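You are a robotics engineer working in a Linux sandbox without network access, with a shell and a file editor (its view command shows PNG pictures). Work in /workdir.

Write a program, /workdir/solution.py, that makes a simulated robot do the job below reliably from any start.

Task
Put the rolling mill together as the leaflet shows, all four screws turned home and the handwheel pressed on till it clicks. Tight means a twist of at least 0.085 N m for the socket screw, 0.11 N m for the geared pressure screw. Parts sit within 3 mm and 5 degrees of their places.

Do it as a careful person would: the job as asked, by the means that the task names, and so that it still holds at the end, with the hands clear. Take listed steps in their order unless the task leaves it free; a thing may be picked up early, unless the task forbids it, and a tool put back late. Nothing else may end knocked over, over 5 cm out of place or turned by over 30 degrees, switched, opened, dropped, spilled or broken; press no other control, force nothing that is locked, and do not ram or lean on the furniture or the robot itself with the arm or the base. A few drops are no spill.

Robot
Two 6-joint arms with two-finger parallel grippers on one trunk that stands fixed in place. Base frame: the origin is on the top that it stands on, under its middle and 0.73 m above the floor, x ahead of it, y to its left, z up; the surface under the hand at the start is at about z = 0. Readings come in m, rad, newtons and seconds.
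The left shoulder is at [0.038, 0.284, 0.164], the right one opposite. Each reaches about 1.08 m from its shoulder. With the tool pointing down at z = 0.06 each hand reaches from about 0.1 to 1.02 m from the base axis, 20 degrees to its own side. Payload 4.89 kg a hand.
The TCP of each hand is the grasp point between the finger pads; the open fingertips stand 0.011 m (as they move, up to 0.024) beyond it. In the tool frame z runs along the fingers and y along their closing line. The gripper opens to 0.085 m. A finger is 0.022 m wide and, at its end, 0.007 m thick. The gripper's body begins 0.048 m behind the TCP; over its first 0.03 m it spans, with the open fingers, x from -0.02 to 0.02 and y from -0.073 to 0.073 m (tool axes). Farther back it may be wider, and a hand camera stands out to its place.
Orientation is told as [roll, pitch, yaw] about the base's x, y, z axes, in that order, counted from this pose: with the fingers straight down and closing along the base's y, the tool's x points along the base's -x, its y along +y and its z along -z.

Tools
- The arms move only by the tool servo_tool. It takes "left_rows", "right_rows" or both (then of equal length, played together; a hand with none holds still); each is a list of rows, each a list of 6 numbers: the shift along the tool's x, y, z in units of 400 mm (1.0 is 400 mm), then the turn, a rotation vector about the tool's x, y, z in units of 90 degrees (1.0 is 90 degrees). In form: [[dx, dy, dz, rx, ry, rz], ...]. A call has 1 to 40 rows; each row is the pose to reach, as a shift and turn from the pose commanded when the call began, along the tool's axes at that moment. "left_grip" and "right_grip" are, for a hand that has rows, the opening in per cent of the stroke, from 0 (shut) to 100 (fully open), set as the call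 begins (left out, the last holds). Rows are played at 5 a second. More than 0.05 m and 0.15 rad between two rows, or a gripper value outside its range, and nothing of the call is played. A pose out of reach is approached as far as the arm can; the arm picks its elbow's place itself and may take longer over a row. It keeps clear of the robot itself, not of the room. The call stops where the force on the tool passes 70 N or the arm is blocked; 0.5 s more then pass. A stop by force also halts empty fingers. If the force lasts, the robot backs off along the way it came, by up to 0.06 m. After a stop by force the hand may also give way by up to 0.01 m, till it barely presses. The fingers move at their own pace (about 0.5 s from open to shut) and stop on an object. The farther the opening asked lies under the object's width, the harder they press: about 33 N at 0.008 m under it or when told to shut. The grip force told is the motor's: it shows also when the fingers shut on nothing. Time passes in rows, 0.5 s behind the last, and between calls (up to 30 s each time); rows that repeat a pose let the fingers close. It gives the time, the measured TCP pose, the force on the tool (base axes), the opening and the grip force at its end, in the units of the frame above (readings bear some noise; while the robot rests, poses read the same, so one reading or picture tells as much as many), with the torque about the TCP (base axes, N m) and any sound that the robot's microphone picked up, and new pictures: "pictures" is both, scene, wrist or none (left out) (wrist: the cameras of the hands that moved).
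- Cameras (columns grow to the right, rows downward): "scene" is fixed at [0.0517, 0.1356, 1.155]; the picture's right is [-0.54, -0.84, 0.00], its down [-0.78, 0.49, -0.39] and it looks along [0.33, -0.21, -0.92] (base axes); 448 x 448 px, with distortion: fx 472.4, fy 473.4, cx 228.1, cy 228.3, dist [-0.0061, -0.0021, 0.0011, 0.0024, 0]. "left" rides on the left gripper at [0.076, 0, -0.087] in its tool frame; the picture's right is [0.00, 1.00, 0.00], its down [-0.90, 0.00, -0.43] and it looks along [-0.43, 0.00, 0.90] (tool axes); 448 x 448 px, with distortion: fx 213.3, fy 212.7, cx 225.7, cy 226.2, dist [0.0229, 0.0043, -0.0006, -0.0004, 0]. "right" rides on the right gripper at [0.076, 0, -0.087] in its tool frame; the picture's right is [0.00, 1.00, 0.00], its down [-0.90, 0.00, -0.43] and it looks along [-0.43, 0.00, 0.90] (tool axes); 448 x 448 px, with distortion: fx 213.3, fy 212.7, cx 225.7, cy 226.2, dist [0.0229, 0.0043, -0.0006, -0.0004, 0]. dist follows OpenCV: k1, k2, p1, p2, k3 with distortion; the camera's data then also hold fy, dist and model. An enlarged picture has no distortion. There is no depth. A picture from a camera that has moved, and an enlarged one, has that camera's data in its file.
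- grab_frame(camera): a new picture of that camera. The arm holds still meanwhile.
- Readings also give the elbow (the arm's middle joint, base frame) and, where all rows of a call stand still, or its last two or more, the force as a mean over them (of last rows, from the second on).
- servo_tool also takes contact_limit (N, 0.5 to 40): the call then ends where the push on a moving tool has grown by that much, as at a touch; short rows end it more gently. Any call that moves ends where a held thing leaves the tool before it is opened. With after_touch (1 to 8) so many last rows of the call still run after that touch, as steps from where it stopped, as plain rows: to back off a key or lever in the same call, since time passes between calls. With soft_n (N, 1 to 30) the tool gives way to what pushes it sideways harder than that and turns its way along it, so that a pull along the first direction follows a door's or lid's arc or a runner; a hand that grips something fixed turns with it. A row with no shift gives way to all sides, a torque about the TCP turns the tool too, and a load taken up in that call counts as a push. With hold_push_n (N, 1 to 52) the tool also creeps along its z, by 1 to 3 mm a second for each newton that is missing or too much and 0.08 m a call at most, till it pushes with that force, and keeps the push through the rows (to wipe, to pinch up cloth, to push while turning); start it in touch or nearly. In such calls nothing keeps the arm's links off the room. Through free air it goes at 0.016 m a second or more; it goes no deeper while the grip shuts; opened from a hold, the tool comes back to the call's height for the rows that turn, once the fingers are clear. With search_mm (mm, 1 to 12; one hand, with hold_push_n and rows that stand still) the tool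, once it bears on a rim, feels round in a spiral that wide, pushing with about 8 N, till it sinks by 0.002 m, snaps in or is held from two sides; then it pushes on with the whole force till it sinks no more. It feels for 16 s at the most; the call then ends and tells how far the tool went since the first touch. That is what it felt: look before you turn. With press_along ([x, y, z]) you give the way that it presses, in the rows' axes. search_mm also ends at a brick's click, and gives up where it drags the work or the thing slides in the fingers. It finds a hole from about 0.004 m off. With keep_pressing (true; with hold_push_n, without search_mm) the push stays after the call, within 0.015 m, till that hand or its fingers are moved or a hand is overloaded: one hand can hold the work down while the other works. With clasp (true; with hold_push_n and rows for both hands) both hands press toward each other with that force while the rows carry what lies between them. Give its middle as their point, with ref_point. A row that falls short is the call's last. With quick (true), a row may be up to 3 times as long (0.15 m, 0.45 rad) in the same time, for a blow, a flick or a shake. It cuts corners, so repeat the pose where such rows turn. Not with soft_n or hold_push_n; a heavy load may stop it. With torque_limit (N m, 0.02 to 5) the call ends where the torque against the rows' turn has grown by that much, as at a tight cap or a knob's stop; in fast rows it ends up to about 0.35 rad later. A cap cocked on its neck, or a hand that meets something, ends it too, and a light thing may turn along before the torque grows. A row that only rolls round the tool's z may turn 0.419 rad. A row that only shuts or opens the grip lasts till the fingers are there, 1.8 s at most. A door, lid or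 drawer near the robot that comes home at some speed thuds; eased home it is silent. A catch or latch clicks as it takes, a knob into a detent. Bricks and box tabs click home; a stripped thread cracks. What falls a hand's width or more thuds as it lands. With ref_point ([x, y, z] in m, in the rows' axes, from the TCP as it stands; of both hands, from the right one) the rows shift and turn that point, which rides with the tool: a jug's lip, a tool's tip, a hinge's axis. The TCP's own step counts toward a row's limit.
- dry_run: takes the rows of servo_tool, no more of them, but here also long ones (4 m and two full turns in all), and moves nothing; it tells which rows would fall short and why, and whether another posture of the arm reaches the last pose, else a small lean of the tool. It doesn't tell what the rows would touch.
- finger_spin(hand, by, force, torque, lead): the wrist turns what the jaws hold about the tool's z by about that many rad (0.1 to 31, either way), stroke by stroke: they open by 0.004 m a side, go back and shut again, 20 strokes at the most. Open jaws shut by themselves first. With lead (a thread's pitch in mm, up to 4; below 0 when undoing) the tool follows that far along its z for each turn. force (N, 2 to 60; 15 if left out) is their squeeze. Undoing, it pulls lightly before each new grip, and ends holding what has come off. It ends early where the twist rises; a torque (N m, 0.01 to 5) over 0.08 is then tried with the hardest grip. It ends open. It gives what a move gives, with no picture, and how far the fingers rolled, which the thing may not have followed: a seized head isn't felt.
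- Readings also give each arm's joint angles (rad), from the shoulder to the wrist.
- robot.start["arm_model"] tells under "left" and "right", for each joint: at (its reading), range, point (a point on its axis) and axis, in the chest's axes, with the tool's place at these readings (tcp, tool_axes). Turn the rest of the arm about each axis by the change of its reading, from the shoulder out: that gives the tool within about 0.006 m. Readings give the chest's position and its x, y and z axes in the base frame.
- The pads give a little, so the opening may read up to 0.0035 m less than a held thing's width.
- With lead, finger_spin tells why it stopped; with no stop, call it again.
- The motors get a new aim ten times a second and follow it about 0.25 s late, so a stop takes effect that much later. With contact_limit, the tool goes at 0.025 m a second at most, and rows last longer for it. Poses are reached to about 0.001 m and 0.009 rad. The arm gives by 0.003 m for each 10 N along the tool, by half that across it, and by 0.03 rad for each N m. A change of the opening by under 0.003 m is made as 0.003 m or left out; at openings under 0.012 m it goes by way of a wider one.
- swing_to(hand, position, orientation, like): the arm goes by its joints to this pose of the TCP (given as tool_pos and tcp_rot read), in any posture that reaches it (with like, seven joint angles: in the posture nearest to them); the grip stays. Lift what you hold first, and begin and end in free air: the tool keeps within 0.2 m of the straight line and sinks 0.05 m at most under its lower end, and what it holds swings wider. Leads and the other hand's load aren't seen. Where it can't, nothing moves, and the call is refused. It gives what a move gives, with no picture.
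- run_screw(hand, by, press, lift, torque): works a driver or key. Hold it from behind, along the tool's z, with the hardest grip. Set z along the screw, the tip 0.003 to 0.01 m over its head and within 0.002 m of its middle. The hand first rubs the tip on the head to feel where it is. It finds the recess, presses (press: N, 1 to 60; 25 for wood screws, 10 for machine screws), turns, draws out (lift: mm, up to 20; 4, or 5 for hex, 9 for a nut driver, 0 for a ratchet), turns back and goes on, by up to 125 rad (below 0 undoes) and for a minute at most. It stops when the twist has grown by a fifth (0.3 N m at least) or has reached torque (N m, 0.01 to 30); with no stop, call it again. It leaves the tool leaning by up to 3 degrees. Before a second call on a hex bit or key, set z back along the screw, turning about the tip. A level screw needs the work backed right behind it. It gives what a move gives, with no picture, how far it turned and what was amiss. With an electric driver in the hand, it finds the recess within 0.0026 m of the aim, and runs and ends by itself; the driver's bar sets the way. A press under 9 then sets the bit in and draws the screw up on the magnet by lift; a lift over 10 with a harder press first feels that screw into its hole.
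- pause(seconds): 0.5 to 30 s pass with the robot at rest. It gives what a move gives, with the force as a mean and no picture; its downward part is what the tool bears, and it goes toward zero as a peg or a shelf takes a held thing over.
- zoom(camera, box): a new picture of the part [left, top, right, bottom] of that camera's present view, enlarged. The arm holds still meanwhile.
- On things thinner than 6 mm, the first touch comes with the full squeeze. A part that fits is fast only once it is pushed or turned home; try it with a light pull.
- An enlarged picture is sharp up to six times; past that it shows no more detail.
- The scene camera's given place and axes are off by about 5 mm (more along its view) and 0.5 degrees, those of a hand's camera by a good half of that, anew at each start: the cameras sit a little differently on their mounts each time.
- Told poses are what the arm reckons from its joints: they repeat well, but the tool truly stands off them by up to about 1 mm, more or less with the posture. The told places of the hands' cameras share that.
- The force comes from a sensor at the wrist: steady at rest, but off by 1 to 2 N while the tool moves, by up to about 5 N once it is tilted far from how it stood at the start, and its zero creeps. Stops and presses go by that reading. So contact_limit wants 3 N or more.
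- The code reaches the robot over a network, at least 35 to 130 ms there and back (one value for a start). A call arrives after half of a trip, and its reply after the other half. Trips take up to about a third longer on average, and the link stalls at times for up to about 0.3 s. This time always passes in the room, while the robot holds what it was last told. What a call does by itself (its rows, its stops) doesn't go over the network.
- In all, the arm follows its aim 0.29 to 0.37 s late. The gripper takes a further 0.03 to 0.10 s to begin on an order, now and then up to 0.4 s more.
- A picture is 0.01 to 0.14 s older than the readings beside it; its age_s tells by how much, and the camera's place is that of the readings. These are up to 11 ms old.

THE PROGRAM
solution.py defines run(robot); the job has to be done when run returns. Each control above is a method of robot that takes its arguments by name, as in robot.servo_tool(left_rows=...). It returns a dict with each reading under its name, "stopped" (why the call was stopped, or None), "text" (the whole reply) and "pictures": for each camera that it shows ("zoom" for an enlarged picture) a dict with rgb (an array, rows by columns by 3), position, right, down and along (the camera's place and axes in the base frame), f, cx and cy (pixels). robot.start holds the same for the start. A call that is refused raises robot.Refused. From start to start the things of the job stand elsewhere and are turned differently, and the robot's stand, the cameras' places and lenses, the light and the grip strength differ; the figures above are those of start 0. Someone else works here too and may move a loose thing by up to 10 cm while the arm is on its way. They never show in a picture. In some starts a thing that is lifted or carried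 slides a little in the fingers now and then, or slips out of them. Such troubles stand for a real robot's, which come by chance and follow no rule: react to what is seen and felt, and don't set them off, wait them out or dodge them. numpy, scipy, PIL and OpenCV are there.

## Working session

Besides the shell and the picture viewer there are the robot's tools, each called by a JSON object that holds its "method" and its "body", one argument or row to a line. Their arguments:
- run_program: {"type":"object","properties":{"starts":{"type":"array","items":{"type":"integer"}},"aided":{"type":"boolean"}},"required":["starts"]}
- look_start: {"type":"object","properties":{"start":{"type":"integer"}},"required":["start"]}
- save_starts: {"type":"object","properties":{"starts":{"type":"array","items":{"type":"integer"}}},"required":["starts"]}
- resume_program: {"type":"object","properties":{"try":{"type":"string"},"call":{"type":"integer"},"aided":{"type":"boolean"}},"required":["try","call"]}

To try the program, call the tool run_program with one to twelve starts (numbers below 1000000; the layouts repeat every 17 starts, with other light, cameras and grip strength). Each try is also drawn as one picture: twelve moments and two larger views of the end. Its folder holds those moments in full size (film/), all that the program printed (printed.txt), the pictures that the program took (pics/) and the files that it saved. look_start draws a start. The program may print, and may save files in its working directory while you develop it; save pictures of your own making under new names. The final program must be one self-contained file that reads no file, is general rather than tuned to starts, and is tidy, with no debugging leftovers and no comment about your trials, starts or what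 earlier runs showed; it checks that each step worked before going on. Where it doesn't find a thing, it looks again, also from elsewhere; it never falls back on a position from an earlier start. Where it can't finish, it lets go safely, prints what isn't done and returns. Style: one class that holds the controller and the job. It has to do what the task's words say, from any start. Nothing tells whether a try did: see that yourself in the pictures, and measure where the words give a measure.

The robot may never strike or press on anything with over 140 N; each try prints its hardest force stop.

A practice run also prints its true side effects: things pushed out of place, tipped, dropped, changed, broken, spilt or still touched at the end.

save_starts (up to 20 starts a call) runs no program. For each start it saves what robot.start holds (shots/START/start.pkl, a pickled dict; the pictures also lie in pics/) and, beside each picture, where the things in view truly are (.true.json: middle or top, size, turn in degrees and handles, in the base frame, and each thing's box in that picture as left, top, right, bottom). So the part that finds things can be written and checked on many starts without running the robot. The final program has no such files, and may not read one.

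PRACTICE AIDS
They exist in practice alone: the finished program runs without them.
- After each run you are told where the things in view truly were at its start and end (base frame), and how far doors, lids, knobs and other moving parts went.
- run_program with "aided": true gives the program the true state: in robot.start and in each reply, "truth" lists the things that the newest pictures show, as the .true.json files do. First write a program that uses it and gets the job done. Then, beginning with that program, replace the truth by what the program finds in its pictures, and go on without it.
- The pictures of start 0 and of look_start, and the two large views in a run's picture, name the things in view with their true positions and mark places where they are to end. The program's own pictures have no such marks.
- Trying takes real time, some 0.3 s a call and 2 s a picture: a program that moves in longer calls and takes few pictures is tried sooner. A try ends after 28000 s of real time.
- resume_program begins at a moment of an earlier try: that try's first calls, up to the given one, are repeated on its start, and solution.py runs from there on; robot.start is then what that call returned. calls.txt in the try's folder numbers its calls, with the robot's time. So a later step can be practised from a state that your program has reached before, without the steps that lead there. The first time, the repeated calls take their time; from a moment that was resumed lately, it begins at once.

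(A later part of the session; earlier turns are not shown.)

View /workdir/runs/041_start76/film.png

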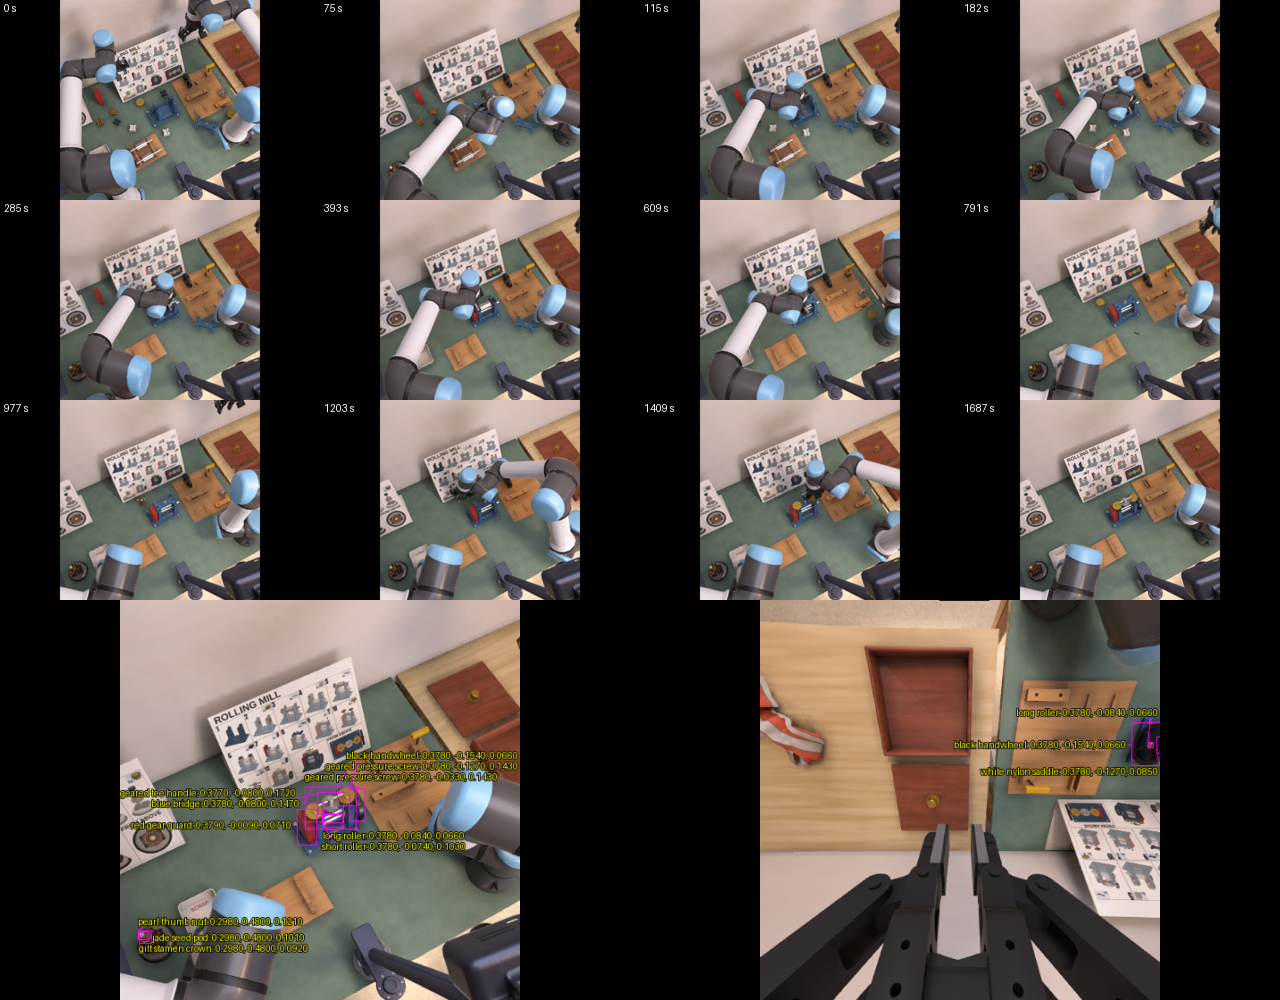

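```bash
cd /workdir && for s in 70 76 78 91; do echo == $s; tail -12 runs/041_start$s/log.txt | cut -c1-200; done; grep -n -B25 -A12 "does not go in" runs/041_start76/log.txt | cut -c1-200
```

```text
== 70
[928 t1364 r2281]  call servo_tool right {'contact_limit': 4} w13.6 g0 F [-0.4  0.9  0.3] T [-0.16 -0.03  0.02] {'stopped': 'touch'}
[928 t1364 r2281]  glide 32.6 4 False err [ 2.02 -0.18 -2.35  0.06  0.23  0.11] F [-0.4  0.9  0.3]
[929 t1367 r2289]  call servo_tool right {'contact_limit': 38} w13.6 g0 F [-0.2 -2.9  0.1] T [-0.12  0.04  0.1 ] {'stopped': 'touch', 'heard': 'snap'}
[929 t1367 r2289]  glide 18.1 38 False err [ 10.57  -0.97 -12.46  -0.01   0.86  -0.01] F [-0.2 -2.9  0.1]
[930 t1368 r2291]  glide 31.7 None True err [-0.81 -0.46  0.05  0.21 -0.75 -0.13] F [-0.3  1.1  0.6]
[931 t1368 r2292]  match bridged frame 1 score 0.49 at [377.67 -64.01  84.  ] moved [0.07 0.95 0.64 0.   0.   0.  ]
[932 t1368 r2293]  match wheel 1 score 0.69 at [ 377.53 -154.81   66.04] moved [ 0.07  0.3  -0.38 -0.03  0.    0.01]
[932 t1368 r2293] height wheel [-0.3   0.69] true off [ 0.54  1.1  -0.42]
[932 t1368 r2293] CHECKPOINT 16
[934 t1370 r2294]  travel left [380. 600. 450.] True err [-0.9   0.    0.    0.23 -0.11 -0.11]
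[936 t1374 r2299]  travel right [ 380. -600.  450.] True err [-1.   -0.5   0.4  -0.23 -0.11 -0.11]
[936 t1374 r2299] DONE
== 76
[1144 t1677 r2765]  call servo_tool right {'contact_limit': 4} w14.4 g0 F [1.9 1.3 1.4] T [-0.34  0.15  0.19] {'stopped': 'touch'}
[1144 t1677 r2765]  glide 32.6 4 False err [ 1.75  0.24 -1.74  0.33  0.07  0.03] F [1.9 1.3 1.4]
[1145 t1680 r2772]  call servo_tool right {'contact_limit': 38} w14.4 g0 F [ 2.2 -0.9  2.7] T [-0.31  0.16  0.17] {'stopped': 'touch', 'heard': 'snap'}
[1145 t1680 r2772]  glide 17.5 38 False err [ 11.08  -0.47 -11.92  -0.08   0.36   0.19] F [ 2.2 -0.9  2.7]
[1146 t1681 r2773]  glide 31.7 None True err [-0.03 -0.1   1.41  0.1  -0.1   0.03] F [1.7 1.2 1.5]
[1147 t1681 r2774]  match bridged frame 1 score 0.33 at [377.86 -64.71  83.1 ] moved [-0.36  0.25 -0.52  0.   -0.   -0.  ]
[1148 t1681 r2776]  match wheel 1 score 0.68 at [ 377.95 -153.65   65.69] moved [-0.18  2.07  0.56  0.01  0.01  0.2 ]
[1148 t1681 r2776] height wheel [-2.07  0.68] true off [-0.13  1.73  0.87]
[1148 t1681 r2776] CHECKPOINT 16
[1150 t1682 r2777]  travel left [380. 600. 450.] True err [-0.9  -0.2   0.7   0.    0.11  0.  ]
[1152 t1687 r2780]  travel right [ 380. -600.  450.] True err [-0.6  -1.    0.8  -0.11 -0.11 -0.  ]
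[1152 t1687 r2780] DONE
== 78
[875 t1353 r2273]  call servo_tool right {'contact_limit': 4} w14.4 g0 F [-0.6 -1.9  0.5] T [ 0.09 -0.04 -0.06] {'stopped': 'touch'}
[875 t1353 r2273]  glide 33.1 4 False err [ 1.58 -0.33 -1.66 -0.08  0.2   0.25] F [-0.6 -1.9  0.5]
[876 t1357 r2282]  call servo_tool right {'contact_limit': 38} w14.4 g0 F [-0.7 -3.6 -0.8] T [ 0.03 -0.03 -0.09] {'stopped': 'touch', 'heard': 'snap'}
[876 t1357 r2282]  glide 17.3 38 False err [ 10.4   -0.73 -12.33  -0.23   0.89  -0.07] F [-0.7 -3.6 -0.8]
[877 t1358 r2284]  glide 31.9 None True err [-0.58 -0.    0.29 -0.12 -0.77 -0.07] F [-0.3 -0.6  0.7]
[878 t1358 r2285]  match bridged frame 1 score 0.40 at [ 378.09 -365.74   83.38] moved [-0.01 -0.24 -0.27  0.    0.    0.  ]
[879 t1358 r2286]  match wheel 1 score 0.67 at [ 378.29 -454.44   65.91] moved [ 0.08  2.31  0.51  0.05  0.   -0.02]
[879 t1358 r2286] height wheel [-2.31  0.67] true off [-0.21  2.75  0.6 ]
[879 t1358 r2286] CHECKPOINT 16
[881 t1359 r2288]  travel left [380. 600. 450.] True err [ 0.5  -0.8  -0.9  -0.52 -0.12  0.17]
[883 t1364 r2292]  travel right [ 380. -600.  450.] True err [ 1.4  -0.5   0.5  -0.17 -0.4   0.23]
[883 t1364 r2292] DONE
== 91
[882 t1416 r2290]  call servo_tool right {'contact_limit': 4} w14.4 g0 F [ 2.5 -0.7  2.5] T [-0.15  0.29  0.25] {'stopped': 'touch'}
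[882 t1416 r2290]  glide 33.2 4 False err [ 2.69  0.1  -2.8  -0.06 -0.    0.07] F [ 2.5 -0.7  2.5]
[883 t1420 r2301]  call servo_tool right {'contact_limit': 38} w14.4 g0 F [ 2.9 -2.7  3.6] T [-0.12  0.29  0.25] {'stopped': 'touch', 'heard': 'snap'}
[883 t1420 r2301]  glide 18.9 38 False err [ 10.61  -0.9  -12.53  -0.2    1.09  -0.3 ] F [ 2.9 -2.7  3.6]
[884 t1422 r2302]  glide 31.7 None True err [ 0.21  0.15  0.66  0.3  -0.92  0.31] F [ 2.5 -0.2  2.1]
[885 t1422 r2304]  match bridged frame 1 score 0.31 at [ 377.74 -365.77   83.52] moved [-0.18 -0.31  0.04 -0.   -0.    0.  ]
[886 t1422 r2305]  match wheel 1 score 0.67 at [ 378.1 -454.3   66. ] moved [ 0.17  2.49  0.43 -0.04 -0.   -0.12]
[886 t1422 r2305] height wheel [-2.48  0.67] true off [0.08 2.79 0.42]
[886 t1422 r2305] CHECKPOINT 16
[888 t1423 r2306]  travel left [380. 600. 450.] True err [ 0.4  -0.1  -0.2   0.    0.    0.11]
[890 t1428 r2311]  travel right [ 380. -600.  450.] True err [ 0.6  -0.3   0.7  -0.17 -0.23  0.17]
[890 t1428 r2311] DONE
773-[827 t1141 r1968]  glide 3.2 6 True err [ 0.07 -0.1  -0.53 -0.26  0.02  0.18] F [ 1.2  1.  -1. ]
774-[828 t1143 r1971]  call servo_tool right {'contact_limit': 4} w44.8 g36 F [1.3 0.4 0.5] T [-0.08  0.23  0.01] {'stopped': 'touch'}
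775-[828 t1143 r1971]  glide 7.9 4 False err [ 3.92 -0.66 -2.63 -0.26  0.13  0.16] F [1.3 0.4 0.5]
776-[829 t1144 r1972]  glide 2.7 None True err [ 0.13 -0.18 -0.25  0.37 -0.26  0.24] F [ 1.   0.7 -1.4]
777-[830 t1145 r1974]  glide 5.5 6 True err [-0.21  0.04  0.32  0.26  0.01 -0.18] F [ 0.7  0.2 -1.9]
778-[831 t1146 r1976]  call servo_tool right {'contact_limit': 4} w44.8 g36 F [0.7 0.2 1.5] T [-0.08  0.12  0.04] {'stopped': 'touch'}
779-[831 t1146 r1976]  glide 7.1 4 False err [ 4.04 -0.33 -2.48  0.16  0.08 -0.12] F [0.7 0.2 1.5]
780-[832 t1147 r1977]  glide 2.8 None True err [-0.85  0.16 -0.11 -0.26  0.02  0.18] F [ 1.   0.2 -1.6]
781-[833 t1148 r1978]  glide 5.0 6 True err [-0.28 -0.19 -0.66 -0.17  0.01  0.12] F [ 1.1  0.8 -1. ]
782-[834 t1150 r1981]  call servo_tool right {'contact_limit': 4} w44.8 g36 F [0.9 0.7 0.3] T [-0.16  0.19  0.07] {'stopped': 'touch'}
783-[834 t1150 r1981]  glide 7.7 4 False err [ 3.38 -0.4  -3.11 -0.21  0.13  0.13] F [0.9 0.7 0.3]
784-[835 t1151 r1983]  glide 3.0 None True err [ 0.26 -0.37  0.16  0.26 -0.04 -0.17] F [ 0.5  0.6 -1.3]
785-[836 t1152 r1984]  glide 3.2 6 True err [ 0.61  0.16  0.21  0.16 -0.03 -0.1 ] F [ 1.1  0.6 -1.4]
786-[837 t1154 r1987]  call servo_tool right {'contact_limit': 4} w44.8 g36 F [1.  0.1 1.4] T [-0.02  0.09  0.01] {'stopped': 'touch'}
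787-[837 t1154 r1987]  glide 7.9 4 False err [ 4.2  -0.13 -2.14  0.16  0.08 -0.12] F [1.  0.1 1.4]
788-[838 t1154 r1989]  glide 2.9 None True err [ 0.28 -0.73 -0.11 -0.17 -0.1   0.14] F [ 0.1  0.8 -1.9]
789-[839 t1155 r1990]  glide 3.6 6 True err [-0.28 -0.08  0.4  -0.22  0.01  0.12] F [ 0.8  1.  -1.1]
790-[840 t1157 r1993]  call servo_tool right {'contact_limit': 4} w44.8 g36 F [0.9 0.8 0.6] T [-0.15  0.16  0.08] {'stopped': 'touch'}
791-[840 t1157 r1993]  glide 7.1 4 False err [ 3.86 -0.25 -3.13 -0.22  0.01  0.12] F [0.9 0.8 0.6]
792-[841 t1158 r1995]  glide 2.6 None True err [-0.16  0.05 -0.33  0.14 -0.04 -0.17] F [ 1.4  0.3 -1.5]
793-[842 t1159 r1996]  glide 2.8 6 True err [-0.13 -0.4   0.14  0.26 -0.04 -0.17] F [ 1.   0.4 -1.7]
794-[843 t1161 r1999]  call servo_tool right {'contact_limit': 4} w44.8 g36 F [1.1 0.4 0.6] T [-0.11  0.2   0.02] {'stopped': 'touch'}
795-[843 t1161 r1999]  glide 7.4 4 False err [ 3.75 -0.74 -2.67  0.16 -0.03 -0.1 ] F [1.1 0.4 0.6]
796-[844 t1162 r2000]  glide 2.9 None True err [-0.26 -0.43  0.13  0.14 -0.04 -0.17] F [ 1.1  0.2 -1. ]
797-[845 t1163 r2002]  glide 12.9 20 True err [-0.14 -0.08  0.39  0.11 -0.03 -0.13] F [ 1.1  0.3 -1.4]
798:[845 t1163 r2002] TROUBLE the geared screw does not go in
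799-[846 t1165 r2004]  glide 30.0 15 True err [ 0.08  0.11 -0.27  0.    0.   -0.  ] F [ 1.3  1.3 -1.3]
800-[846 t1165 r2004] put down [508.91  10.05  39.45] z [ 0.04 -0.03 -1.  ]
801-[849 t1171 r2014]  travel right [512.19   8.73  85.56] True err [-0.22  0.34  0.07  0.3   0.14 -0.1 ]
802-[850 t1173 r2017]  glide 36.9 5 True err [-0.33  0.04  0.17  0.3   0.08 -0.1 ] F [ 0.1  0.1 -1. ]
803-[851 t1175 r2020]  call servo_tool right {'contact_limit': 3} w44.8 g36 F [ 0.2  0.  -0.1] T [-0.03  0.07  0.05] {'stopped': 'touch'}
804-[851 t1175 r2020]  glide 4.8 3 False err [ 0.76  0.04 -3.55  0.3   0.08 -0.1 ] F [ 0.2  0.  -0.1]
805-[852 t1176 r2021]  call servo_tool right {'right_grip': 76.47058823529412} w65.3 g0 F [ 0.1 -0.2  1. ] T [0.   0.05 0.06] {}
806-[853 t1178 r2023]  glide 59.8 None True err [ 0.08 -0.48 -0.26  0.18  0.11 -0.06] F [0.4 0.3 0.3]
807-[855 t1184 r2033]  travel right [506.26   4.22 154.08] True err [-0.58 -0.82  0.07 -0.3   0.11 -0.03]
808-[858 t1186 r2037]  travel right [519.61  33.99 136.45] True err [-0.39  0.16  0.06 -0.23  0.14  0.24]
809-[859 t1186 r2039] examined geared screw True [501.48  18.16  15.85] up [-0.78  0.31  0.54] true off [ 0.52 -1.16 -1.85] 0.57/213(2) 0.57/212(2) 0.57/212(2) 0.57/212(7)
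810-[861 t1190 r2044]  travel right [491.19  -6.87 136.45] True err [-0.18 -0.02 -0.27  0.27 -0.2   0.07]
```

```bash
cd /workdir && cat src/80_job.py
```

```text
    # ------------------------------------------------------------ the job

    def fetch(self, name, seat):
        """Takes a part of this kind in a grasp that can bring it to the seat, by way of a free place if need be."""
        plans = [(self.plan(part, seat), part) for part in self.named(name, "loose")]
        parts = [part for _, part in sorted(plans, key=lambda plan: plan[0].cost if plan[0] else 99)]
        for freeing, part in itertools.product((False, True), parts):
            for _ in range(5):
                chosen = self.take(part, seat)
                if chosen and chosen.put is None:
                    return part, chosen
                if chosen:
                    self.put_down(chosen.put)
                elif not (freeing and (self.clear_round(part, seat) or self.slide_out(part))):
                    break
        self.barred = {hand: [] for hand in HANDS}
        self.trim_clutter()
        raise RuntimeError(f"the fingers find no hold on the {name}")

    def clear_round(self, part, seat):
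        """Moves a loose neighbour that keeps the fingers from the part to a free place; tells whether there was one."""
        near = [t for t in self.things if t is not part and t.state == "loose" and t.kind.name != "wheel"
                and norm(middle(t) - middle(part)) < t.kind.radius + 0.12]
        near.sort(key=lambda t: norm((middle(t) - middle(part))[:2]) - t.kind.radius)
        everything = self.things
        for count, other in enumerate(near[:3], 1):
            self.things = [t for t in everything if not any(t is gone for gone in near[:count])]
            helps, self.things = self.choose(part, seat), everything
            if helps and (chosen := self.take(other, None)):
                self.put_down(chosen.put)
                return True
        return False

    def mount(self, name, seat):
        """Brings a part of this kind to the seat and lets go of it there."""
        part, chosen = self.fetch(name, seat)
        hand = chosen.hand
        self.insert(part, seat, chosen)
        self.let_go(self.held.width + 8.5)
        part.state, self.doubts["seat"] = "mounted", 0
        self.set_frame(self.frame.pose)
        away = -self.aims[hand][:3, 2] if name == "wheel" else Z
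        self.glide(hand, shift(*away * 0.03) @ self.aims[hand], 10)
        self.glide(hand, shift(*away * 0.04) @ self.aims[hand])
        return part

    def on_seat(self, name, seat):
        """The part that is at this seat already and has not been found wanting there again and again, or None."""
        for part in self.named(name, "loose", "mounted") if self.doubts["seat"] < 2 else ():
            way, place = self.way_in(part.kind), self.frame.pose @ seat
            off = middle(part) - apply(place, part.kind.centre)
            aside = off - way * np.clip(off @ way, 0, (part.kind.proud + 4) * MM)
            if norm(aside) < 0.004 and difference(part.kind, part.pose, shift(*off) @ place) < 0.025:
                if part.state == "loose":
                    part.state, part.seat, part.hand = "mounted", seat, self.hand_for(middle(part))
                return part
        return None

    def fasten(self, part):
        """Makes sure that a part sits on its seat, turning or pressing it home where it has to be."""
        name, proud = part.kind.name, part.kind.proud
        if not self.stands_within(part, 2.2 + 3 * (proud > 0) + proud + 6 * (name == "wheel")):
            part.state = "lost"
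            self.doubts["seat"] += 1
            raise RuntimeError(f"the {name} is not on its seat")
        if part.kind.thread and not (self.drive(part) and self.stands_within(part, 2.2)):
            raise RuntimeError(f"the {name} is not turned home")
        if name == "wheel":
            self.press_wheel(part)
            if not (self.stands_within(part, 2.2) and self.clicked):
                raise RuntimeError("the wheel has not clicked on")
        if name == "bridge":
            self.things = [t for t in self.things if t is not part]
            self.frame.kind = KINDS["bridged frame"]

    def recover(self):
        """After a mishap: lifts the hands clear and puts back what is held."""
        for hand in HANDS:
            self.aims[hand] = self.tool(hand)
            if self.tool(hand)[2, 3] < 0.25:
                self.glide(hand, shift(z=0.03) @ self.aims[hand], 15)
        if self.held:
            self.barred[self.held.hand].append(self.held.taken.tool)
            self.put_down(self.held.taken)

    def step(self, name, seat):
        """One step of the leaflet, tried again after a mishap."""
        trouble, self.clicked = None, False
        self.barred, self.doubts = {hand: [] for hand in HANDS}, collections.Counter()
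        for _ in range(12):
            try:
                if trouble:
                    self.recover()
                for part in self.things:
                    if part.state == "lost" and (part.kind.name == name or part.hand):
                        self.search(part)
                return self.fasten(self.on_seat(name, seat) or self.mount(name, seat))
            except (RuntimeError, self.robot.Refused) as error:
                self.report(error)
                if "not to be found" in str(error) and str(error) == str(trouble):
                    break
                trouble = error
        raise RuntimeError(str(trouble))

    def report(self, trouble):
        print("trying again:", trouble)

    def withdraw(self):
        """Lets go of what is still held, on whatever lies below it, and parks the hands."""
        if self.held:
            with contextlib.suppress(RuntimeError, self.robot.Refused):
                self.recover()
        if self.held:
            hand = self.held.hand
            with contextlib.suppress(RuntimeError):
                self.glide(hand, shift(z=self.table - self.tool(hand)[2, 3]) @ self.tool(hand), 4)
                self.let_go(self.held.width + 10)
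            self.glide(hand, self.aims[hand] @ shift(z=-0.06), 10)
        for hand in HANDS:
            with contextlib.suppress(RuntimeError, self.robot.Refused):
                self.travel(hand, min(PARKING[hand], key=lambda place: apart(self.tool(hand), place)))

    def assemble(self):
        """The whole job, in the leaflet's order."""
        done = 0
        try:
            self.survey()
            for name, seat in LEAFLET_ORDER:
                self.step(name, seat)
                print(f"The {name} is fitted.")
                done += 1
        except (RuntimeError, self.robot.Refused) as error:
            print(f"Stopped: {error}. Not fitted: {', '.join(name for name, _ in LEAFLET_ORDER[done:])}.")
        else:
            print("The rolling mill is put together.")
        self.withdraw()
```

```bash
cd /workdir && cat build.sh foot/final.py && cat src/10_geom.py src/15_pictures.py src/20_arm.py
```

```text
#!/bin/bash
# build.sh FOOTER  -> solution.py
cd /workdir; cat src/[0-9]*.py > solution.py; cat "$1" >> solution.py; python -c "
import importlib.util as u; s=u.spec_from_file_location('s','/workdir/solution.py'); m=u.module_from_spec(s); s.loader.exec_module(m)"


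def run(robot):
    RollingMill(robot).assemble()
import collections
import contextlib
import functools
import itertools
from types import SimpleNamespace as Record

import cv2
import numpy as np
from scipy.spatial import cKDTree
from scipy.spatial.distance import cdist
from scipy.spatial.transform import Rotation

MM = 0.001
PI = np.pi
inv = np.linalg.inv
norm = np.linalg.norm


# ---------------------------------------------------------------- poses

def shift(x=0.0, y=0.0, z=0.0):
    pose = np.eye(4)
    pose[:3, 3] = x, y, z
    return pose


def twist(six):
    """Pose from a shift and a rotation vector."""
    pose = shift(*six[:3])
    pose[:3, :3] = cv2.Rodrigues(np.array(six[3:], float))[0]
    return pose


def untwist(pose):
    return np.r_[pose[:3, 3], Rotation.from_matrix(pose[:3, :3]).as_rotvec()]


def turn(axis, angle):
    six = np.zeros(6)
    six[3 + "xyz".index(axis)] = angle
    return twist(six)


def apply(pose, points):
    return np.asarray(points, float) @ pose[:3, :3].T + pose[:3, 3]


def apart(a, b):
    """One number for how far two poses differ; a radian counts as 0.1 m."""
    cosine = (np.trace(a[:3, :3].T @ b[:3, :3]) - 1) / 2
    return norm(a[:3, 3] - b[:3, 3]) + 0.1 * np.arccos(min(max(cosine, -1.0), 1.0))


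def heading(pose):
    return np.arctan2(pose[1, 0], pose[0, 0])


def wrap(angle, period=2 * PI):
    return (angle + period / 2) % period - period / 2


DOWN = np.diag([-1.0, 1.0, -1.0, 1.0])


# ---------------------------------------------------------------- solids (sizes in mm)

def circle(radius, x=0.0, y=0.0, n=28):
    a = np.arange(n) * 2 * PI / n
    return np.c_[x + radius * np.cos(a), y + radius * np.sin(a)]


def cog(teeth, root, tip, root_width, tip_width):
    """Outline of a spur gear with one tooth on the x axis."""
    tooth = np.array([root - 0.5j * root_width, tip - 0.5j * tip_width,
                      tip + 0.5j * tip_width, root + 0.5j * root_width])
    points = np.concatenate([tooth * np.exp(2j * PI * k / teeth) for k in range(teeth)])
    return np.c_[points.real, points.imag]


def prism(outline, z0, z1, tone, pose=np.eye(4), holes=()):
    """A counter-clockwise outline drawn out along z."""
    loops = [np.array(outline, float) * MM] + [np.array(h, float)[::-1] * MM for h in holes]
    return Record(loops=loops, z0=z0 * MM, z1=z1 * MM, tone=tone, pose=pose, back=inv(pose),
                  a=np.vstack(loops), b=np.vstack([np.roll(v, -1, 0) for v in loops]))


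def box(x0, x1, y0, y1, z0, z1, tone, pose=np.eye(4), holes=()):
    x0, x1, y0, y1 = *sorted((x0, x1)), *sorted((y0, y1))
    return prism([(x0, y0), (x1, y0), (x1, y1), (x0, y1)], z0, z1, tone, pose, holes)


def rod(radius, z0, z1, tone, pose=np.eye(4), x=0.0, y=0.0, holes=()):
    return prism(circle(radius, x, y), z0, z1, tone, pose, holes)


def within(solid, xy):
    """Which of the points lie inside the solid's outline."""
    a, b = solid.a, solid.b
    x, y = xy[:, :1], xy[:, 1:2]
    straddles = (a[:, 1] > y) != (b[:, 1] > y)
    slope = (b[:, 0] - a[:, 0]) / (b[:, 1] - a[:, 1] + 1e-15)
    return (straddles & (x < a[:, 0] + (y - a[:, 1]) * slope)).sum(1) % 2 == 1


def hidden(solids, points, eye):
    """Which of the points have a solid between them and the eye."""
    blocked = np.zeros(len(points), bool)
    for solid in solids:
        p = apply(solid.back, points)
        ray = apply(solid.back, eye) - p
        low = np.r_[solid.a.min(0), solid.z0]
        high = np.r_[solid.a.max(0), solid.z1]
        ta, tb = (low - p) / (ray + 1e-15), (high - p) / (ray + 1e-15)
        t0, t1 = np.minimum(ta, tb).max(1).clip(0), np.maximum(ta, tb).min(1).clip(None, 1)
        near = np.flatnonzero((t0 < t1) & ~blocked)
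        if len(solid.a) > 4 and len(near):
            s = p[near, :2] + t0[near, None] * ray[near, :2]
            d = (t1 - t0)[near, None] * ray[near, :2]
            e = solid.b - solid.a
            wx, wy = solid.a[:, 0] - s[:, :1], solid.a[:, 1] - s[:, 1:]
            det = d[:, :1] * e[:, 1] - d[:, 1:] * e[:, 0] + 1e-18
            u, v = (wx * e[:, 1] - wy * e[:, 0]) / det, (wx * d[:, 1:] - wy * d[:, :1]) / det
            crosses = ((u >= 0) & (u <= 1) & (v >= 0) & (v <= 1)).any(1)
            near = near[crosses | within(solid, s + d / 2)]
        blocked[near] = True
    return blocked


def edges_of(solids):
    """Rows of start, end, the two faces' normals and whether the edge is sharp."""
    rows = []
    for solid in solids:
        for loop in solid.loops:
            n = len(loop)
            along = np.roll(loop, -1, 0) - loop
            side = np.c_[along[:, 1], -along[:, 0], np.zeros(n)] / norm(along, axis=1)[:, None]
            before, up = np.roll(side, 1, 0), np.tile([0.0, 0.0, 1.0], (n, 1))
            low, high = np.c_[loop, np.full(n, solid.z0)], np.c_[loop, np.full(n, solid.z1)]
            for a, b, n1, n2 in ((high, np.roll(high, -1, 0), side, up), (low, np.roll(low, -1, 0), side, -up),
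                                 (low, high, side, before)):
                axes = solid.pose[:3, :3].T
                rows.append(np.c_[apply(solid.pose, a), apply(solid.pose, b), n1 @ axes, n2 @ axes,
                                  (n1 * n2).sum(1) < 0.9])
    return np.vstack(rows)


def model(solids, spacing):
    """Solids with points spread along those of their edges that can show."""
    edges = edges_of(solids)
    length = norm(edges[:, 3:6] - edges[:, :3], axis=1)
    count = np.maximum(1, np.round(length / (spacing * MM))).astype(int)
    index = np.repeat(np.arange(len(edges)), count)
    part = np.concatenate([(np.arange(n) + 0.5) / n for n in count])
    e = edges[index]
    points = e[:, :3] + (e[:, 3:6] - e[:, :3]) * part[:, None]
    keep = np.ones(len(e), bool)
    for solid in solids:
        for out, back in ((e[:, 6:9], e[:, 9:12]), (e[:, 9:12], e[:, 6:9])):
            p = apply(solid.back, points + (out - back * 0.5 * e[:, 12:]) * 0.1 * MM)
            covered = (p[:, 2] > solid.z0) & (p[:, 2] < solid.z1) & within(solid, p[:, :2])
            p = apply(solid.back, points + (out + back) * 0.1 * MM)
            buried = (p[:, 2] > solid.z0) & (p[:, 2] < solid.z1) & within(solid, p[:, :2])
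            p = apply(solid.back, points + (out - back) * 0.1 * MM)
            flush = (p[:, 2] > solid.z0) & (p[:, 2] < solid.z1) & within(solid, p[:, :2])
            keep &= ~(buried | (covered & flush & (e[:, 12] > 0)))
    e, index = e[keep], index[keep]
    return Record(solids=solids, points=points[keep], along=(e[:, 3:6] - e[:, :3]) / length[index, None],
                  n1=e[:, 6:9], n2=e[:, 9:12], sharp=e[:, 12] > 0, index=index, part=part[keep], spacing=spacing,
                  size=np.minimum(length[index] / count[index] / (spacing * MM), 1.0))


# ---------------------------------------------------------------- distances

def body(solids, spacing):
    """Solids taken as boxes and cylinders, with points along their edges."""
    places, halves, rounds, points = [], [], [], []
    for solid in solids:
        low, high = np.r_[solid.a.min(0), solid.z0], np.r_[solid.a.max(0), solid.z1]
        half, place = (high - low) / 2, solid.pose @ shift(*(low + high) / 2)
        radii = norm(solid.loops[0] - (low + high)[:2] / 2, axis=1)
        is_round = len(radii) > 8 and radii.min() > 0.8 * radii.max()
        ticks = [np.linspace(-h, h, int(np.ceil(2 * h / (spacing * MM))) + 1) for h in half]
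        if is_round:
            ring = circle(half[0], n=max(3 * len(ticks[0]), 8))
            grid = np.c_[np.tile(ring, (len(ticks[2]), 1)), np.repeat(ticks[2], len(ring))]
        else:
            grid = np.vstack([list(itertools.product(*(t if k == axis else t[[0, -1]] for k, t in enumerate(ticks))))
                              for axis in range(3)])
        places.append(place)
        halves.append(half)
        rounds.append(is_round)
        points.append(apply(place, grid))
    return Record(places=np.array(places), halves=np.array(halves), rounds=np.array(rounds), points=np.vstack(points),
                  counts=np.array([len(p) for p in points]))


def gather(placed):
    """One body from pairs of a body and its pose."""
    return Record(places=np.vstack([pose @ b.places for b, pose in placed]),
                  points=np.vstack([apply(pose, b.points) for b, pose in placed]),
                  **{key: np.concatenate([getattr(b, key) for b, _ in placed]) for key in ("halves", "rounds", "counts")})


def distances(bulk, points, which=slice(None)):
    """Signed distance of each point (columns) from each of the body's solids (rows)."""
    places, halves, rounds = bulk.places[which], bulk.halves[which], bulk.rounds[which]
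    x, y, z = np.abs(places[:, :3, :3].transpose(2, 0, 1) @ np.transpose(points)
                     - np.einsum("sik,si->ks", places[:, :3, :3], places[:, :3, 3])[..., None])
    x[rounds], y[rounds] = np.sqrt(x[rounds] ** 2 + y[rounds] ** 2), -1.0
    x, y, z = x - halves[:, :1], y - halves[:, 1:2], z - halves[:, 2:]
    outside = np.sqrt(np.maximum(x, 0) ** 2 + np.maximum(y, 0) ** 2 + np.maximum(z, 0) ** 2)
    return outside + np.minimum(np.maximum(np.maximum(x, y), z), 0)


def gap(a, b, enough):
    """The distance between two bodies, as far as it is under enough."""
    near = distances(b, a.places[:, :3, 3]) - norm(a.halves, axis=1) < enough
    if not near.any():
        return enough
    of_a, of_b = near.any(0), near.any(1)
    return min(enough, distances(b, a.points[np.repeat(of_a, a.counts)], of_b).min(),
               distances(a, b.points[np.repeat(of_b, b.counts)], of_a).min())


# ---------------------------------------------------------------- pictures

def picture(raw):
    told = shift(*raw["position"])
    axes = np.column_stack([raw["right"], raw["down"], raw["along"]])
    told[:3, :3] = Rotation.from_matrix(axes).as_matrix()
    rgb = np.ascontiguousarray(raw["rgb"])
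    tones = cv2.GaussianBlur(np.log(rgb.astype(np.float32) + 25.0), (0, 0), 0.7)
    return Record(rgb=rgb, tones=tones, told=told, pose=told, f=raw["f"], centre=np.array([raw["cx"], raw["cy"]]),
                  covers=[], free=None)


def project(pic, points, pose=None):
    p = apply(inv(pic.pose if pose is None else pose), points)
    return pic.centre + pic.f * p[..., :2] / np.maximum(p[..., 2:], 1e-3)


def sample(image, xy):
    flat = xy.reshape(-1, xy.shape[-2] if xy.ndim > 2 else 1, 2).astype(np.float32)
    values = cv2.remap(image, flat[..., 0], flat[..., 1], cv2.INTER_LINEAR, borderMode=cv2.BORDER_REPLICATE)
    return values.reshape(xy.shape[:-1] + image.shape[2:])


def showing(shape, pose, pic):
    """Indices of the model's edge points that the picture shows."""
    eye = apply(inv(pose), pic.pose[:3, 3])
    ray = eye - shape.points
    f1, f2 = (ray * shape.n1).sum(1) > 0, (ray * shape.n2).sum(1) > 0
    world = apply(pose, shape.points)
    xy = project(pic, world)
    inside = (xy > 3).all(1) & (xy < np.array(pic.rgb.shape[1::-1]) - 4).all(1) & (world[:, 2] > -3 * MM)
    seen = np.flatnonzero(np.where(shape.sharp, f1 | f2, f1 != f2) & inside)
    if pic.free is not None:
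        seen = seen[pic.free[xy[seen, 1].astype(int), xy[seen, 0].astype(int)]]
    lifted = shape.points[seen] + (shape.n1 + shape.n2)[seen] * 0.06 * MM
    keep = ~hidden(shape.solids, lifted, eye)
    for solids, place in pic.covers:
        keep &= ~hidden(solids, apply(inv(place) @ pose, lifted), apply(inv(place), pic.pose[:3, 3]))
    return seen[keep]


def edge_marks(shape, pose, pic, reach):
    """For each edge point in view, the picture's strongest edges across it, up to reach pixels off."""
    seen = showing(shape, pose, pic)
    if len(seen) < 4:
        return None
    world = apply(pose, shape.points[seen])
    xy = project(pic, world)
    along = project(pic, world + shape.along[seen] @ pose[:3, :3].T * MM) - xy
    length = norm(along, axis=1) + 1e-9
    along /= length[:, None]
    normal = along[:, ::-1] * [1, -1]
    steps = np.arange(-reach - 2, reach + 3)
    line = xy[:, None] + normal[:, None] * steps[:, None]
    ahead, mid, behind = (sample(pic.tones, line + along[:, None] * k) for k in (1.5, 0.0, -1.5))
    profile = (ahead + mid + behind) / 3
    across = norm(profile[:, 2:] - profile[:, :-2], axis=2) / 2
    strength = (across - norm(ahead - behind, axis=2)[:, 1:-1] / 3).clip(0)
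    left, here, right = across[:, :-2], across[:, 1:-1], across[:, 2:]
    peaks = np.where((here >= left) & (here > right), strength[:, 1:-1], 0)
    offset = steps[2:-2] + ((left - right) / (2 * np.minimum(left - 2 * here + right, -1e-6))).clip(-0.5, 0.5)
    best = np.argsort(-peaks, axis=1)[:, :4]
    peaks, offset = np.take_along_axis(peaks, best, 1), np.take_along_axis(offset, best, 1)
    return Record(pic=pic, seen=seen, xy=xy, normal=normal, offset=offset, step=shape.spacing * np.percentile(length, 75),
                  strength=peaks ** 2 / (peaks ** 2 + 0.04 ** 2) * (0.6 + 0.4 * np.tanh(peaks / 0.2)),
                  weight=shape.size[seen] * np.minimum(length / np.percentile(length, 75), 1.0))


def pull(marks, xy, spread):
    """How far each point is to move across its edge, and how much that counts."""
    gap = marks.offset - ((xy - marks.xy) * marks.normal).sum(1)[:, None]
    match = marks.strength * np.exp(-0.5 * (gap / spread) ** 2)
    total = match.sum(1)
    return (match * gap).sum(1) / (total + 1e-9), marks.weight * total / (total + 0.15)


def solve(marks, pixels, sigma, spreads, start=None):
    """Unknowns, known beforehand to within sigma, that lay pixels(unknowns) on the marked edges."""
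    x = np.zeros(len(sigma)) if start is None else start.copy()
    here = pixels(x)
    slopes = [np.empty((len(m.xy), len(x))) for m in marks]
    for k, step in enumerate(np.eye(len(x)) * 1e-5):
        for slope, m, a, b in zip(slopes, marks, here, pixels(x + step)):
            slope[:, k] = ((b - a) * m.normal).sum(1) / 1e-5
    slope = np.vstack(slopes)
    for spread in spreads:
        gap, weight = map(np.concatenate, zip(*(pull(m, xy, spread) for m, xy in zip(marks, pixels(x)))))
        weight = weight / (8 * max(spread, 1.0) ** 2)
        x += np.linalg.solve(slope.T @ (slope * weight[:, None]) + np.diag(sigma ** -2.0),
                             slope.T @ (gap * weight) - x * sigma ** -2.0)
    return x


def counted_once(marks):
    """The marks' weights, shared out where several edges fall on the same line of the picture."""
    pairs = cKDTree(marks.xy).query_pairs(marks.step, output_type="ndarray")
    a, b = np.vstack([pairs, pairs[:, ::-1]]).T
    way, normal = marks.xy[b] - marks.xy[a], marks.normal[a]
    overlap = (1 - norm(way, axis=1) / marks.step) * (np.abs((way * normal).sum(1)) < 1.5) * (marks.normal[b] * normal).sum(1) ** 2
    return marks.weight / np.maximum(1, marks.weight + np.bincount(a, overlap * marks.weight[b], len(marks.xy)))


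def borne_out(shape, pose, pics, weights=lambda marks: marks.weight):
    """How much of the model's edges the pictures bear out, and how much of them is in view."""
    got = total = 0.0
    for marks in filter(None, (edge_marks(shape, pose, pic, 3) for pic in pics)):
        weight = weights(marks)
        got += weight @ (marks.strength * np.exp(-0.5 * (marks.offset / 1.3) ** 2)).max(1)
        total += weight.sum()
    return got, total


def agreement(shape, pose, pics):
    got, total = borne_out(shape, pose, pics)
    return got / (total + 10.0)


def fit(shape, pose, pics, sigma, reaches=(12, 6, 3), axes=np.eye(3)):
    """Pose that lays the model on the pictures; sigma bounds its shift and turn along the given axes."""
    sigma = np.array(sigma, float)
    free = sigma > 0
    pivot = shift(*apply(pose, shape.points.mean(0)))
    pivot[:3, :3] = axes
    rest = inv(pivot) @ pose

    def posed(x):
        six = np.zeros(6)
        six[free] = x
        return pivot @ twist(six) @ rest

    x = np.zeros(free.sum())
    for reach in reaches:
        marks = list(filter(None, (edge_marks(shape, posed(x), pic, reach) for pic in pics)))
        if not marks:
            break
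        x = solve(marks, lambda v: [project(m.pic, apply(posed(v), shape.points[m.seen])) for m in marks],
                  sigma[free], np.geomspace(reach / 1.7, max(reach / 4, 0.9), 6), x)
    return posed(x)


# ---------------------------------------------------------------- the arms

HANDS = ("left", "right")
MIRROR = {"left": np.eye(4), "right": np.diag([1.0, -1.0, 1.0, 1.0])}
SHOULDER = np.array([0.06, 0.42, 0.164])
UPPER_ARM, FOREARM, WRIST_OFFSET, WRIST, HAND = 0.425, 0.392, 0.134, 0.1, 0.242
JOINT_LOW = np.array([-2.967, -1.658, 0.035, -1.152, -2.967, -3.054])
JOINT_HIGH = np.array([2.967, 1.955, 2.862, 4.765, 2.967, 3.054])
ARM_RADIUS = 0.047
ROW_UNITS = np.array([0.4] * 3 + [PI / 2] * 3)
RESOLUTION = np.array([0.0006] * 3 + [0.005] * 3)
CAMERA = np.array([0.076, 0.0, -0.087])
UP = np.array([0.0, 0.0, 1.0])


def cross(a, b):
    return np.array([a[1] * b[2] - a[2] * b[1], a[2] * b[0] - a[0] * b[2], a[0] * b[1] - a[1] * b[0]])


def joints(hand, tool, margin=0.0):
    """Joint angles for a tool pose with the elbow up, or None where there are none."""
    tool = MIRROR[hand] @ tool @ MIRROR[hand]
    x, z = tool[:3, 0], tool[:3, 2]
    wrist = tool[:3, 3] - HAND * z - SHOULDER
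    radius = np.hypot(wrist[0], wrist[1])
    if radius < WRIST_OFFSET + 0.03:
        return None
    pan = -np.arctan2(wrist[1], wrist[0]) - np.arcsin(WRIST_OFFSET / radius)
    out, side = np.array([np.cos(pan), -np.sin(pan), 0.0]), np.array([np.sin(pan), np.cos(pan), 0.0])
    link = cross(z, side)
    if norm(link) < 0.25:
        return None
    link /= norm(link)
    far, high = (wrist - WRIST * link) @ out, wrist[2] - WRIST * link[2]
    bend = (far ** 2 + high ** 2 - UPPER_ARM ** 2 - FOREARM ** 2) / (2 * UPPER_ARM * FOREARM)
    if abs(bend) > 1:
        return None
    elbow = np.arccos(bend)
    lift = np.arctan2(far, high) - np.arctan2(FOREARM * np.sin(elbow), UPPER_ARM + FOREARM * bend)
    pitch = (lift + elbow + PI / 2 - np.arctan2(link @ out, link[2]) - JOINT_LOW[3]) % (2 * PI) + JOINT_LOW[3]
    q = np.array([pan, lift, elbow, pitch, np.arccos(-z @ side), np.arctan2(cross(link, x) @ z, -link @ x)])
    slack = margin * np.array([1, 1, 2, 1, 1, 1])
    return q if (q > JOINT_LOW + slack).all() and (q < JOINT_HIGH - margin).all() else None


def posture(hand, q):
    """The tool's pose at these joint angles, and points down the middle of the forearm and wrist."""
    out, side = np.array([np.cos(q[0]), -np.sin(q[0]), 0.0]), np.array([np.sin(q[0]), np.cos(q[0]), 0.0])
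    upper, fore, link = (np.sin(a) * out + np.cos(a) * UP for a in (q[1], q[1] + q[2], q[1] + q[2] - q[3] + PI / 2))
    z = np.sin(q[4]) * cross(side, link) - np.cos(q[4]) * side
    x = np.sin(q[5]) * cross(z, link) - np.cos(q[5]) * link
    elbow = SHOULDER + UPPER_ARM * upper
    first = elbow + FOREARM * fore
    second = first - WRIST_OFFSET * side
    third = second + WRIST * link
    tool = shift(*third + HAND * z)
    tool[:3, :3] = np.column_stack([x, cross(z, x), z])
    spine = np.vstack([np.linspace(elbow, first, 13), np.linspace(first + 0.02 * side, second, 6),
                       np.linspace(second - 0.02 * link, third, 5), np.linspace(third - 0.02 * z, third + 0.1 * z, 5)])
    return MIRROR[hand] @ tool @ MIRROR[hand], apply(MIRROR[hand], spine)


def limbs(hand, q):
    """Balls that fill the whole arm and its hand."""
    tool, spine = posture(hand, q)
    shoulder, inward = apply(MIRROR[hand], [SHOULDER, -0.138 * np.array([np.sin(q[0]), np.cos(q[0]), 0.0])])
    upper = np.vstack([np.linspace(shoulder, shoulder + 1.15 * inward, 4), np.linspace(shoulder, spine[0], 11) + inward,
                       np.linspace(spine[0] + 1.1 * inward, spine[0], 4)])
    palm = apply(tool, [(0, 0, -0.1), (0, 0.035, -0.05), (0, -0.035, -0.05), (0.06, 0, -0.1), (0, 0, -0.02)])
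    return Record(spine=spine, centres=np.vstack([upper, spine, palm]),
                  radii=np.r_[np.full(len(upper), 0.06), np.full(len(spine) + len(palm), 0.045)])


def between(a, b):
    """The room between two sets of balls."""
    return (cdist(a.centres, b.centres) - a.radii[:, None] - b.radii).min()


def own_room(hand, balls, points):
    """How much nearer the wrist and these points of the gripper may come to their own arm."""
    off, foot = cdist(balls.centres, points).min(1), points[points[:, 2] < 0.12, :2] - (MIRROR[hand][:3, :3] @ SHOULDER)[:2]
    return min(off[:4].min() - 0.085, off[4:15].min() - 0.072, off[19:32].min() - 0.058,
               cdist(balls.centres[:4], balls.spine[13:]).min() - 0.145, norm(foot, axis=1).min(initial=1.0) - 0.09)


def upper_arm(hand, tool):
    """The base, the shoulder and the upper arm, which may stand in the camera's way: pairs of solids and their pose."""
    q, side = joints(hand, tool), MIRROR[hand][1, 1]
    base = shift(*SHOULDER * [1, side, 1])
    placed = [([rod(76, -164, -145, "black"), rod(62, -145, 75, "black")], base)]
    if q is not None:
        link = [rod(62, 0, 215, "black", turn("x", side * PI / 2)), rod(56, 0, 480, "black", y=-side * 138)]
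        placed.append((link, base @ turn("z", -side * q[0]) @ turn("y", q[1])))
    return placed


def fingertip(width):
    """How far the fingertips stand beyond the TCP at this opening (both in mm)."""
    return 24 - 13 * ((width / 2 - 4) / 38.5) ** 2


def jaws(width, grow=0.0):
    """The palm and the fingers at this opening."""
    half, tip = width / 2, fingertip(width)
    span = max(62, half + 31)
    extents = [(-20, 20, -span, span, -95, -48)]
    for s in (1, -1):
        extents += [(-11, 11, *sorted((s * half, s * (half + 7.5))), tip - 6, tip),
                    (-11, 11, *sorted((s * half, s * (half + 13.5))), tip - 38, tip - 6),
                    (-19, 19, *sorted((s * half, s * (half + 30))), tip - 55, tip - 38),
                    (-20, 20, *sorted((s * 13, s * (half + 31))), -48, min(tip - 50, -30))]
    return [box(*np.add(e, [-grow, grow] * 3), "black") for e in extents]


@functools.cache
def gripper(width):
    """The whole hand with its camera, for telling distances."""
    return body(jaws(width) + [box(-30, 30, -40, 40, -100, -78, "black"), rod(40, -150, -95, "black"),
                               box(-59, -30, -18, 18, -120, -78, "black"), box(30, 62, -18, 18, -125, -98, "black"),
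                               box(60, 100, -18, 18, -118, -79, "black")], 7)


def spaced(poses, metres, radians):
    """Evenly spread poses along a dense path, no further apart than given; the first is left out."""
    steps = np.array([untwist(inv(a) @ b) for a, b in zip(poses, poses[1:])])
    run = np.r_[0, np.cumsum(np.maximum(norm(steps[:, :3], axis=1) / metres, norm(steps[:, 3:], axis=1) / radians))]
    marks = np.interp(np.linspace(0, run[-1], int(run[-1]) + 2)[1:], run, np.arange(len(poses)))
    index = np.minimum(marks.astype(int), len(steps) - 1)
    return [poses[i] @ twist(steps[i] * (m - i)) for i, m in zip(index, marks)]


def sweep(hand, start, goal):
    """The tool's path when all joints turn evenly, or None."""
    a, b = joints(hand, start), joints(hand, goal)
    if a is None or b is None:
        return None
    return [posture(hand, q)[0] for q in np.linspace(a, b, 3 + int(8 * np.abs(b - a).max()))]


def viewpoint(target, distance, yaw, tilt):
    """Tool pose whose camera sees the target, clear of the fingers, from that far and that much off the vertical."""
    tool = turn("z", yaw) @ turn("y", 0.1 - tilt) @ DOWN
    tool[:3, 3] = target - tool[:3, :3] @ (CAMERA + distance * np.array([-np.sin(0.1), 0.0, np.cos(0.1)]))
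    return tool


def upright(x, y, z, yaw=0.0):
    return shift(x, y, z) @ turn("z", yaw) @ DOWN
```

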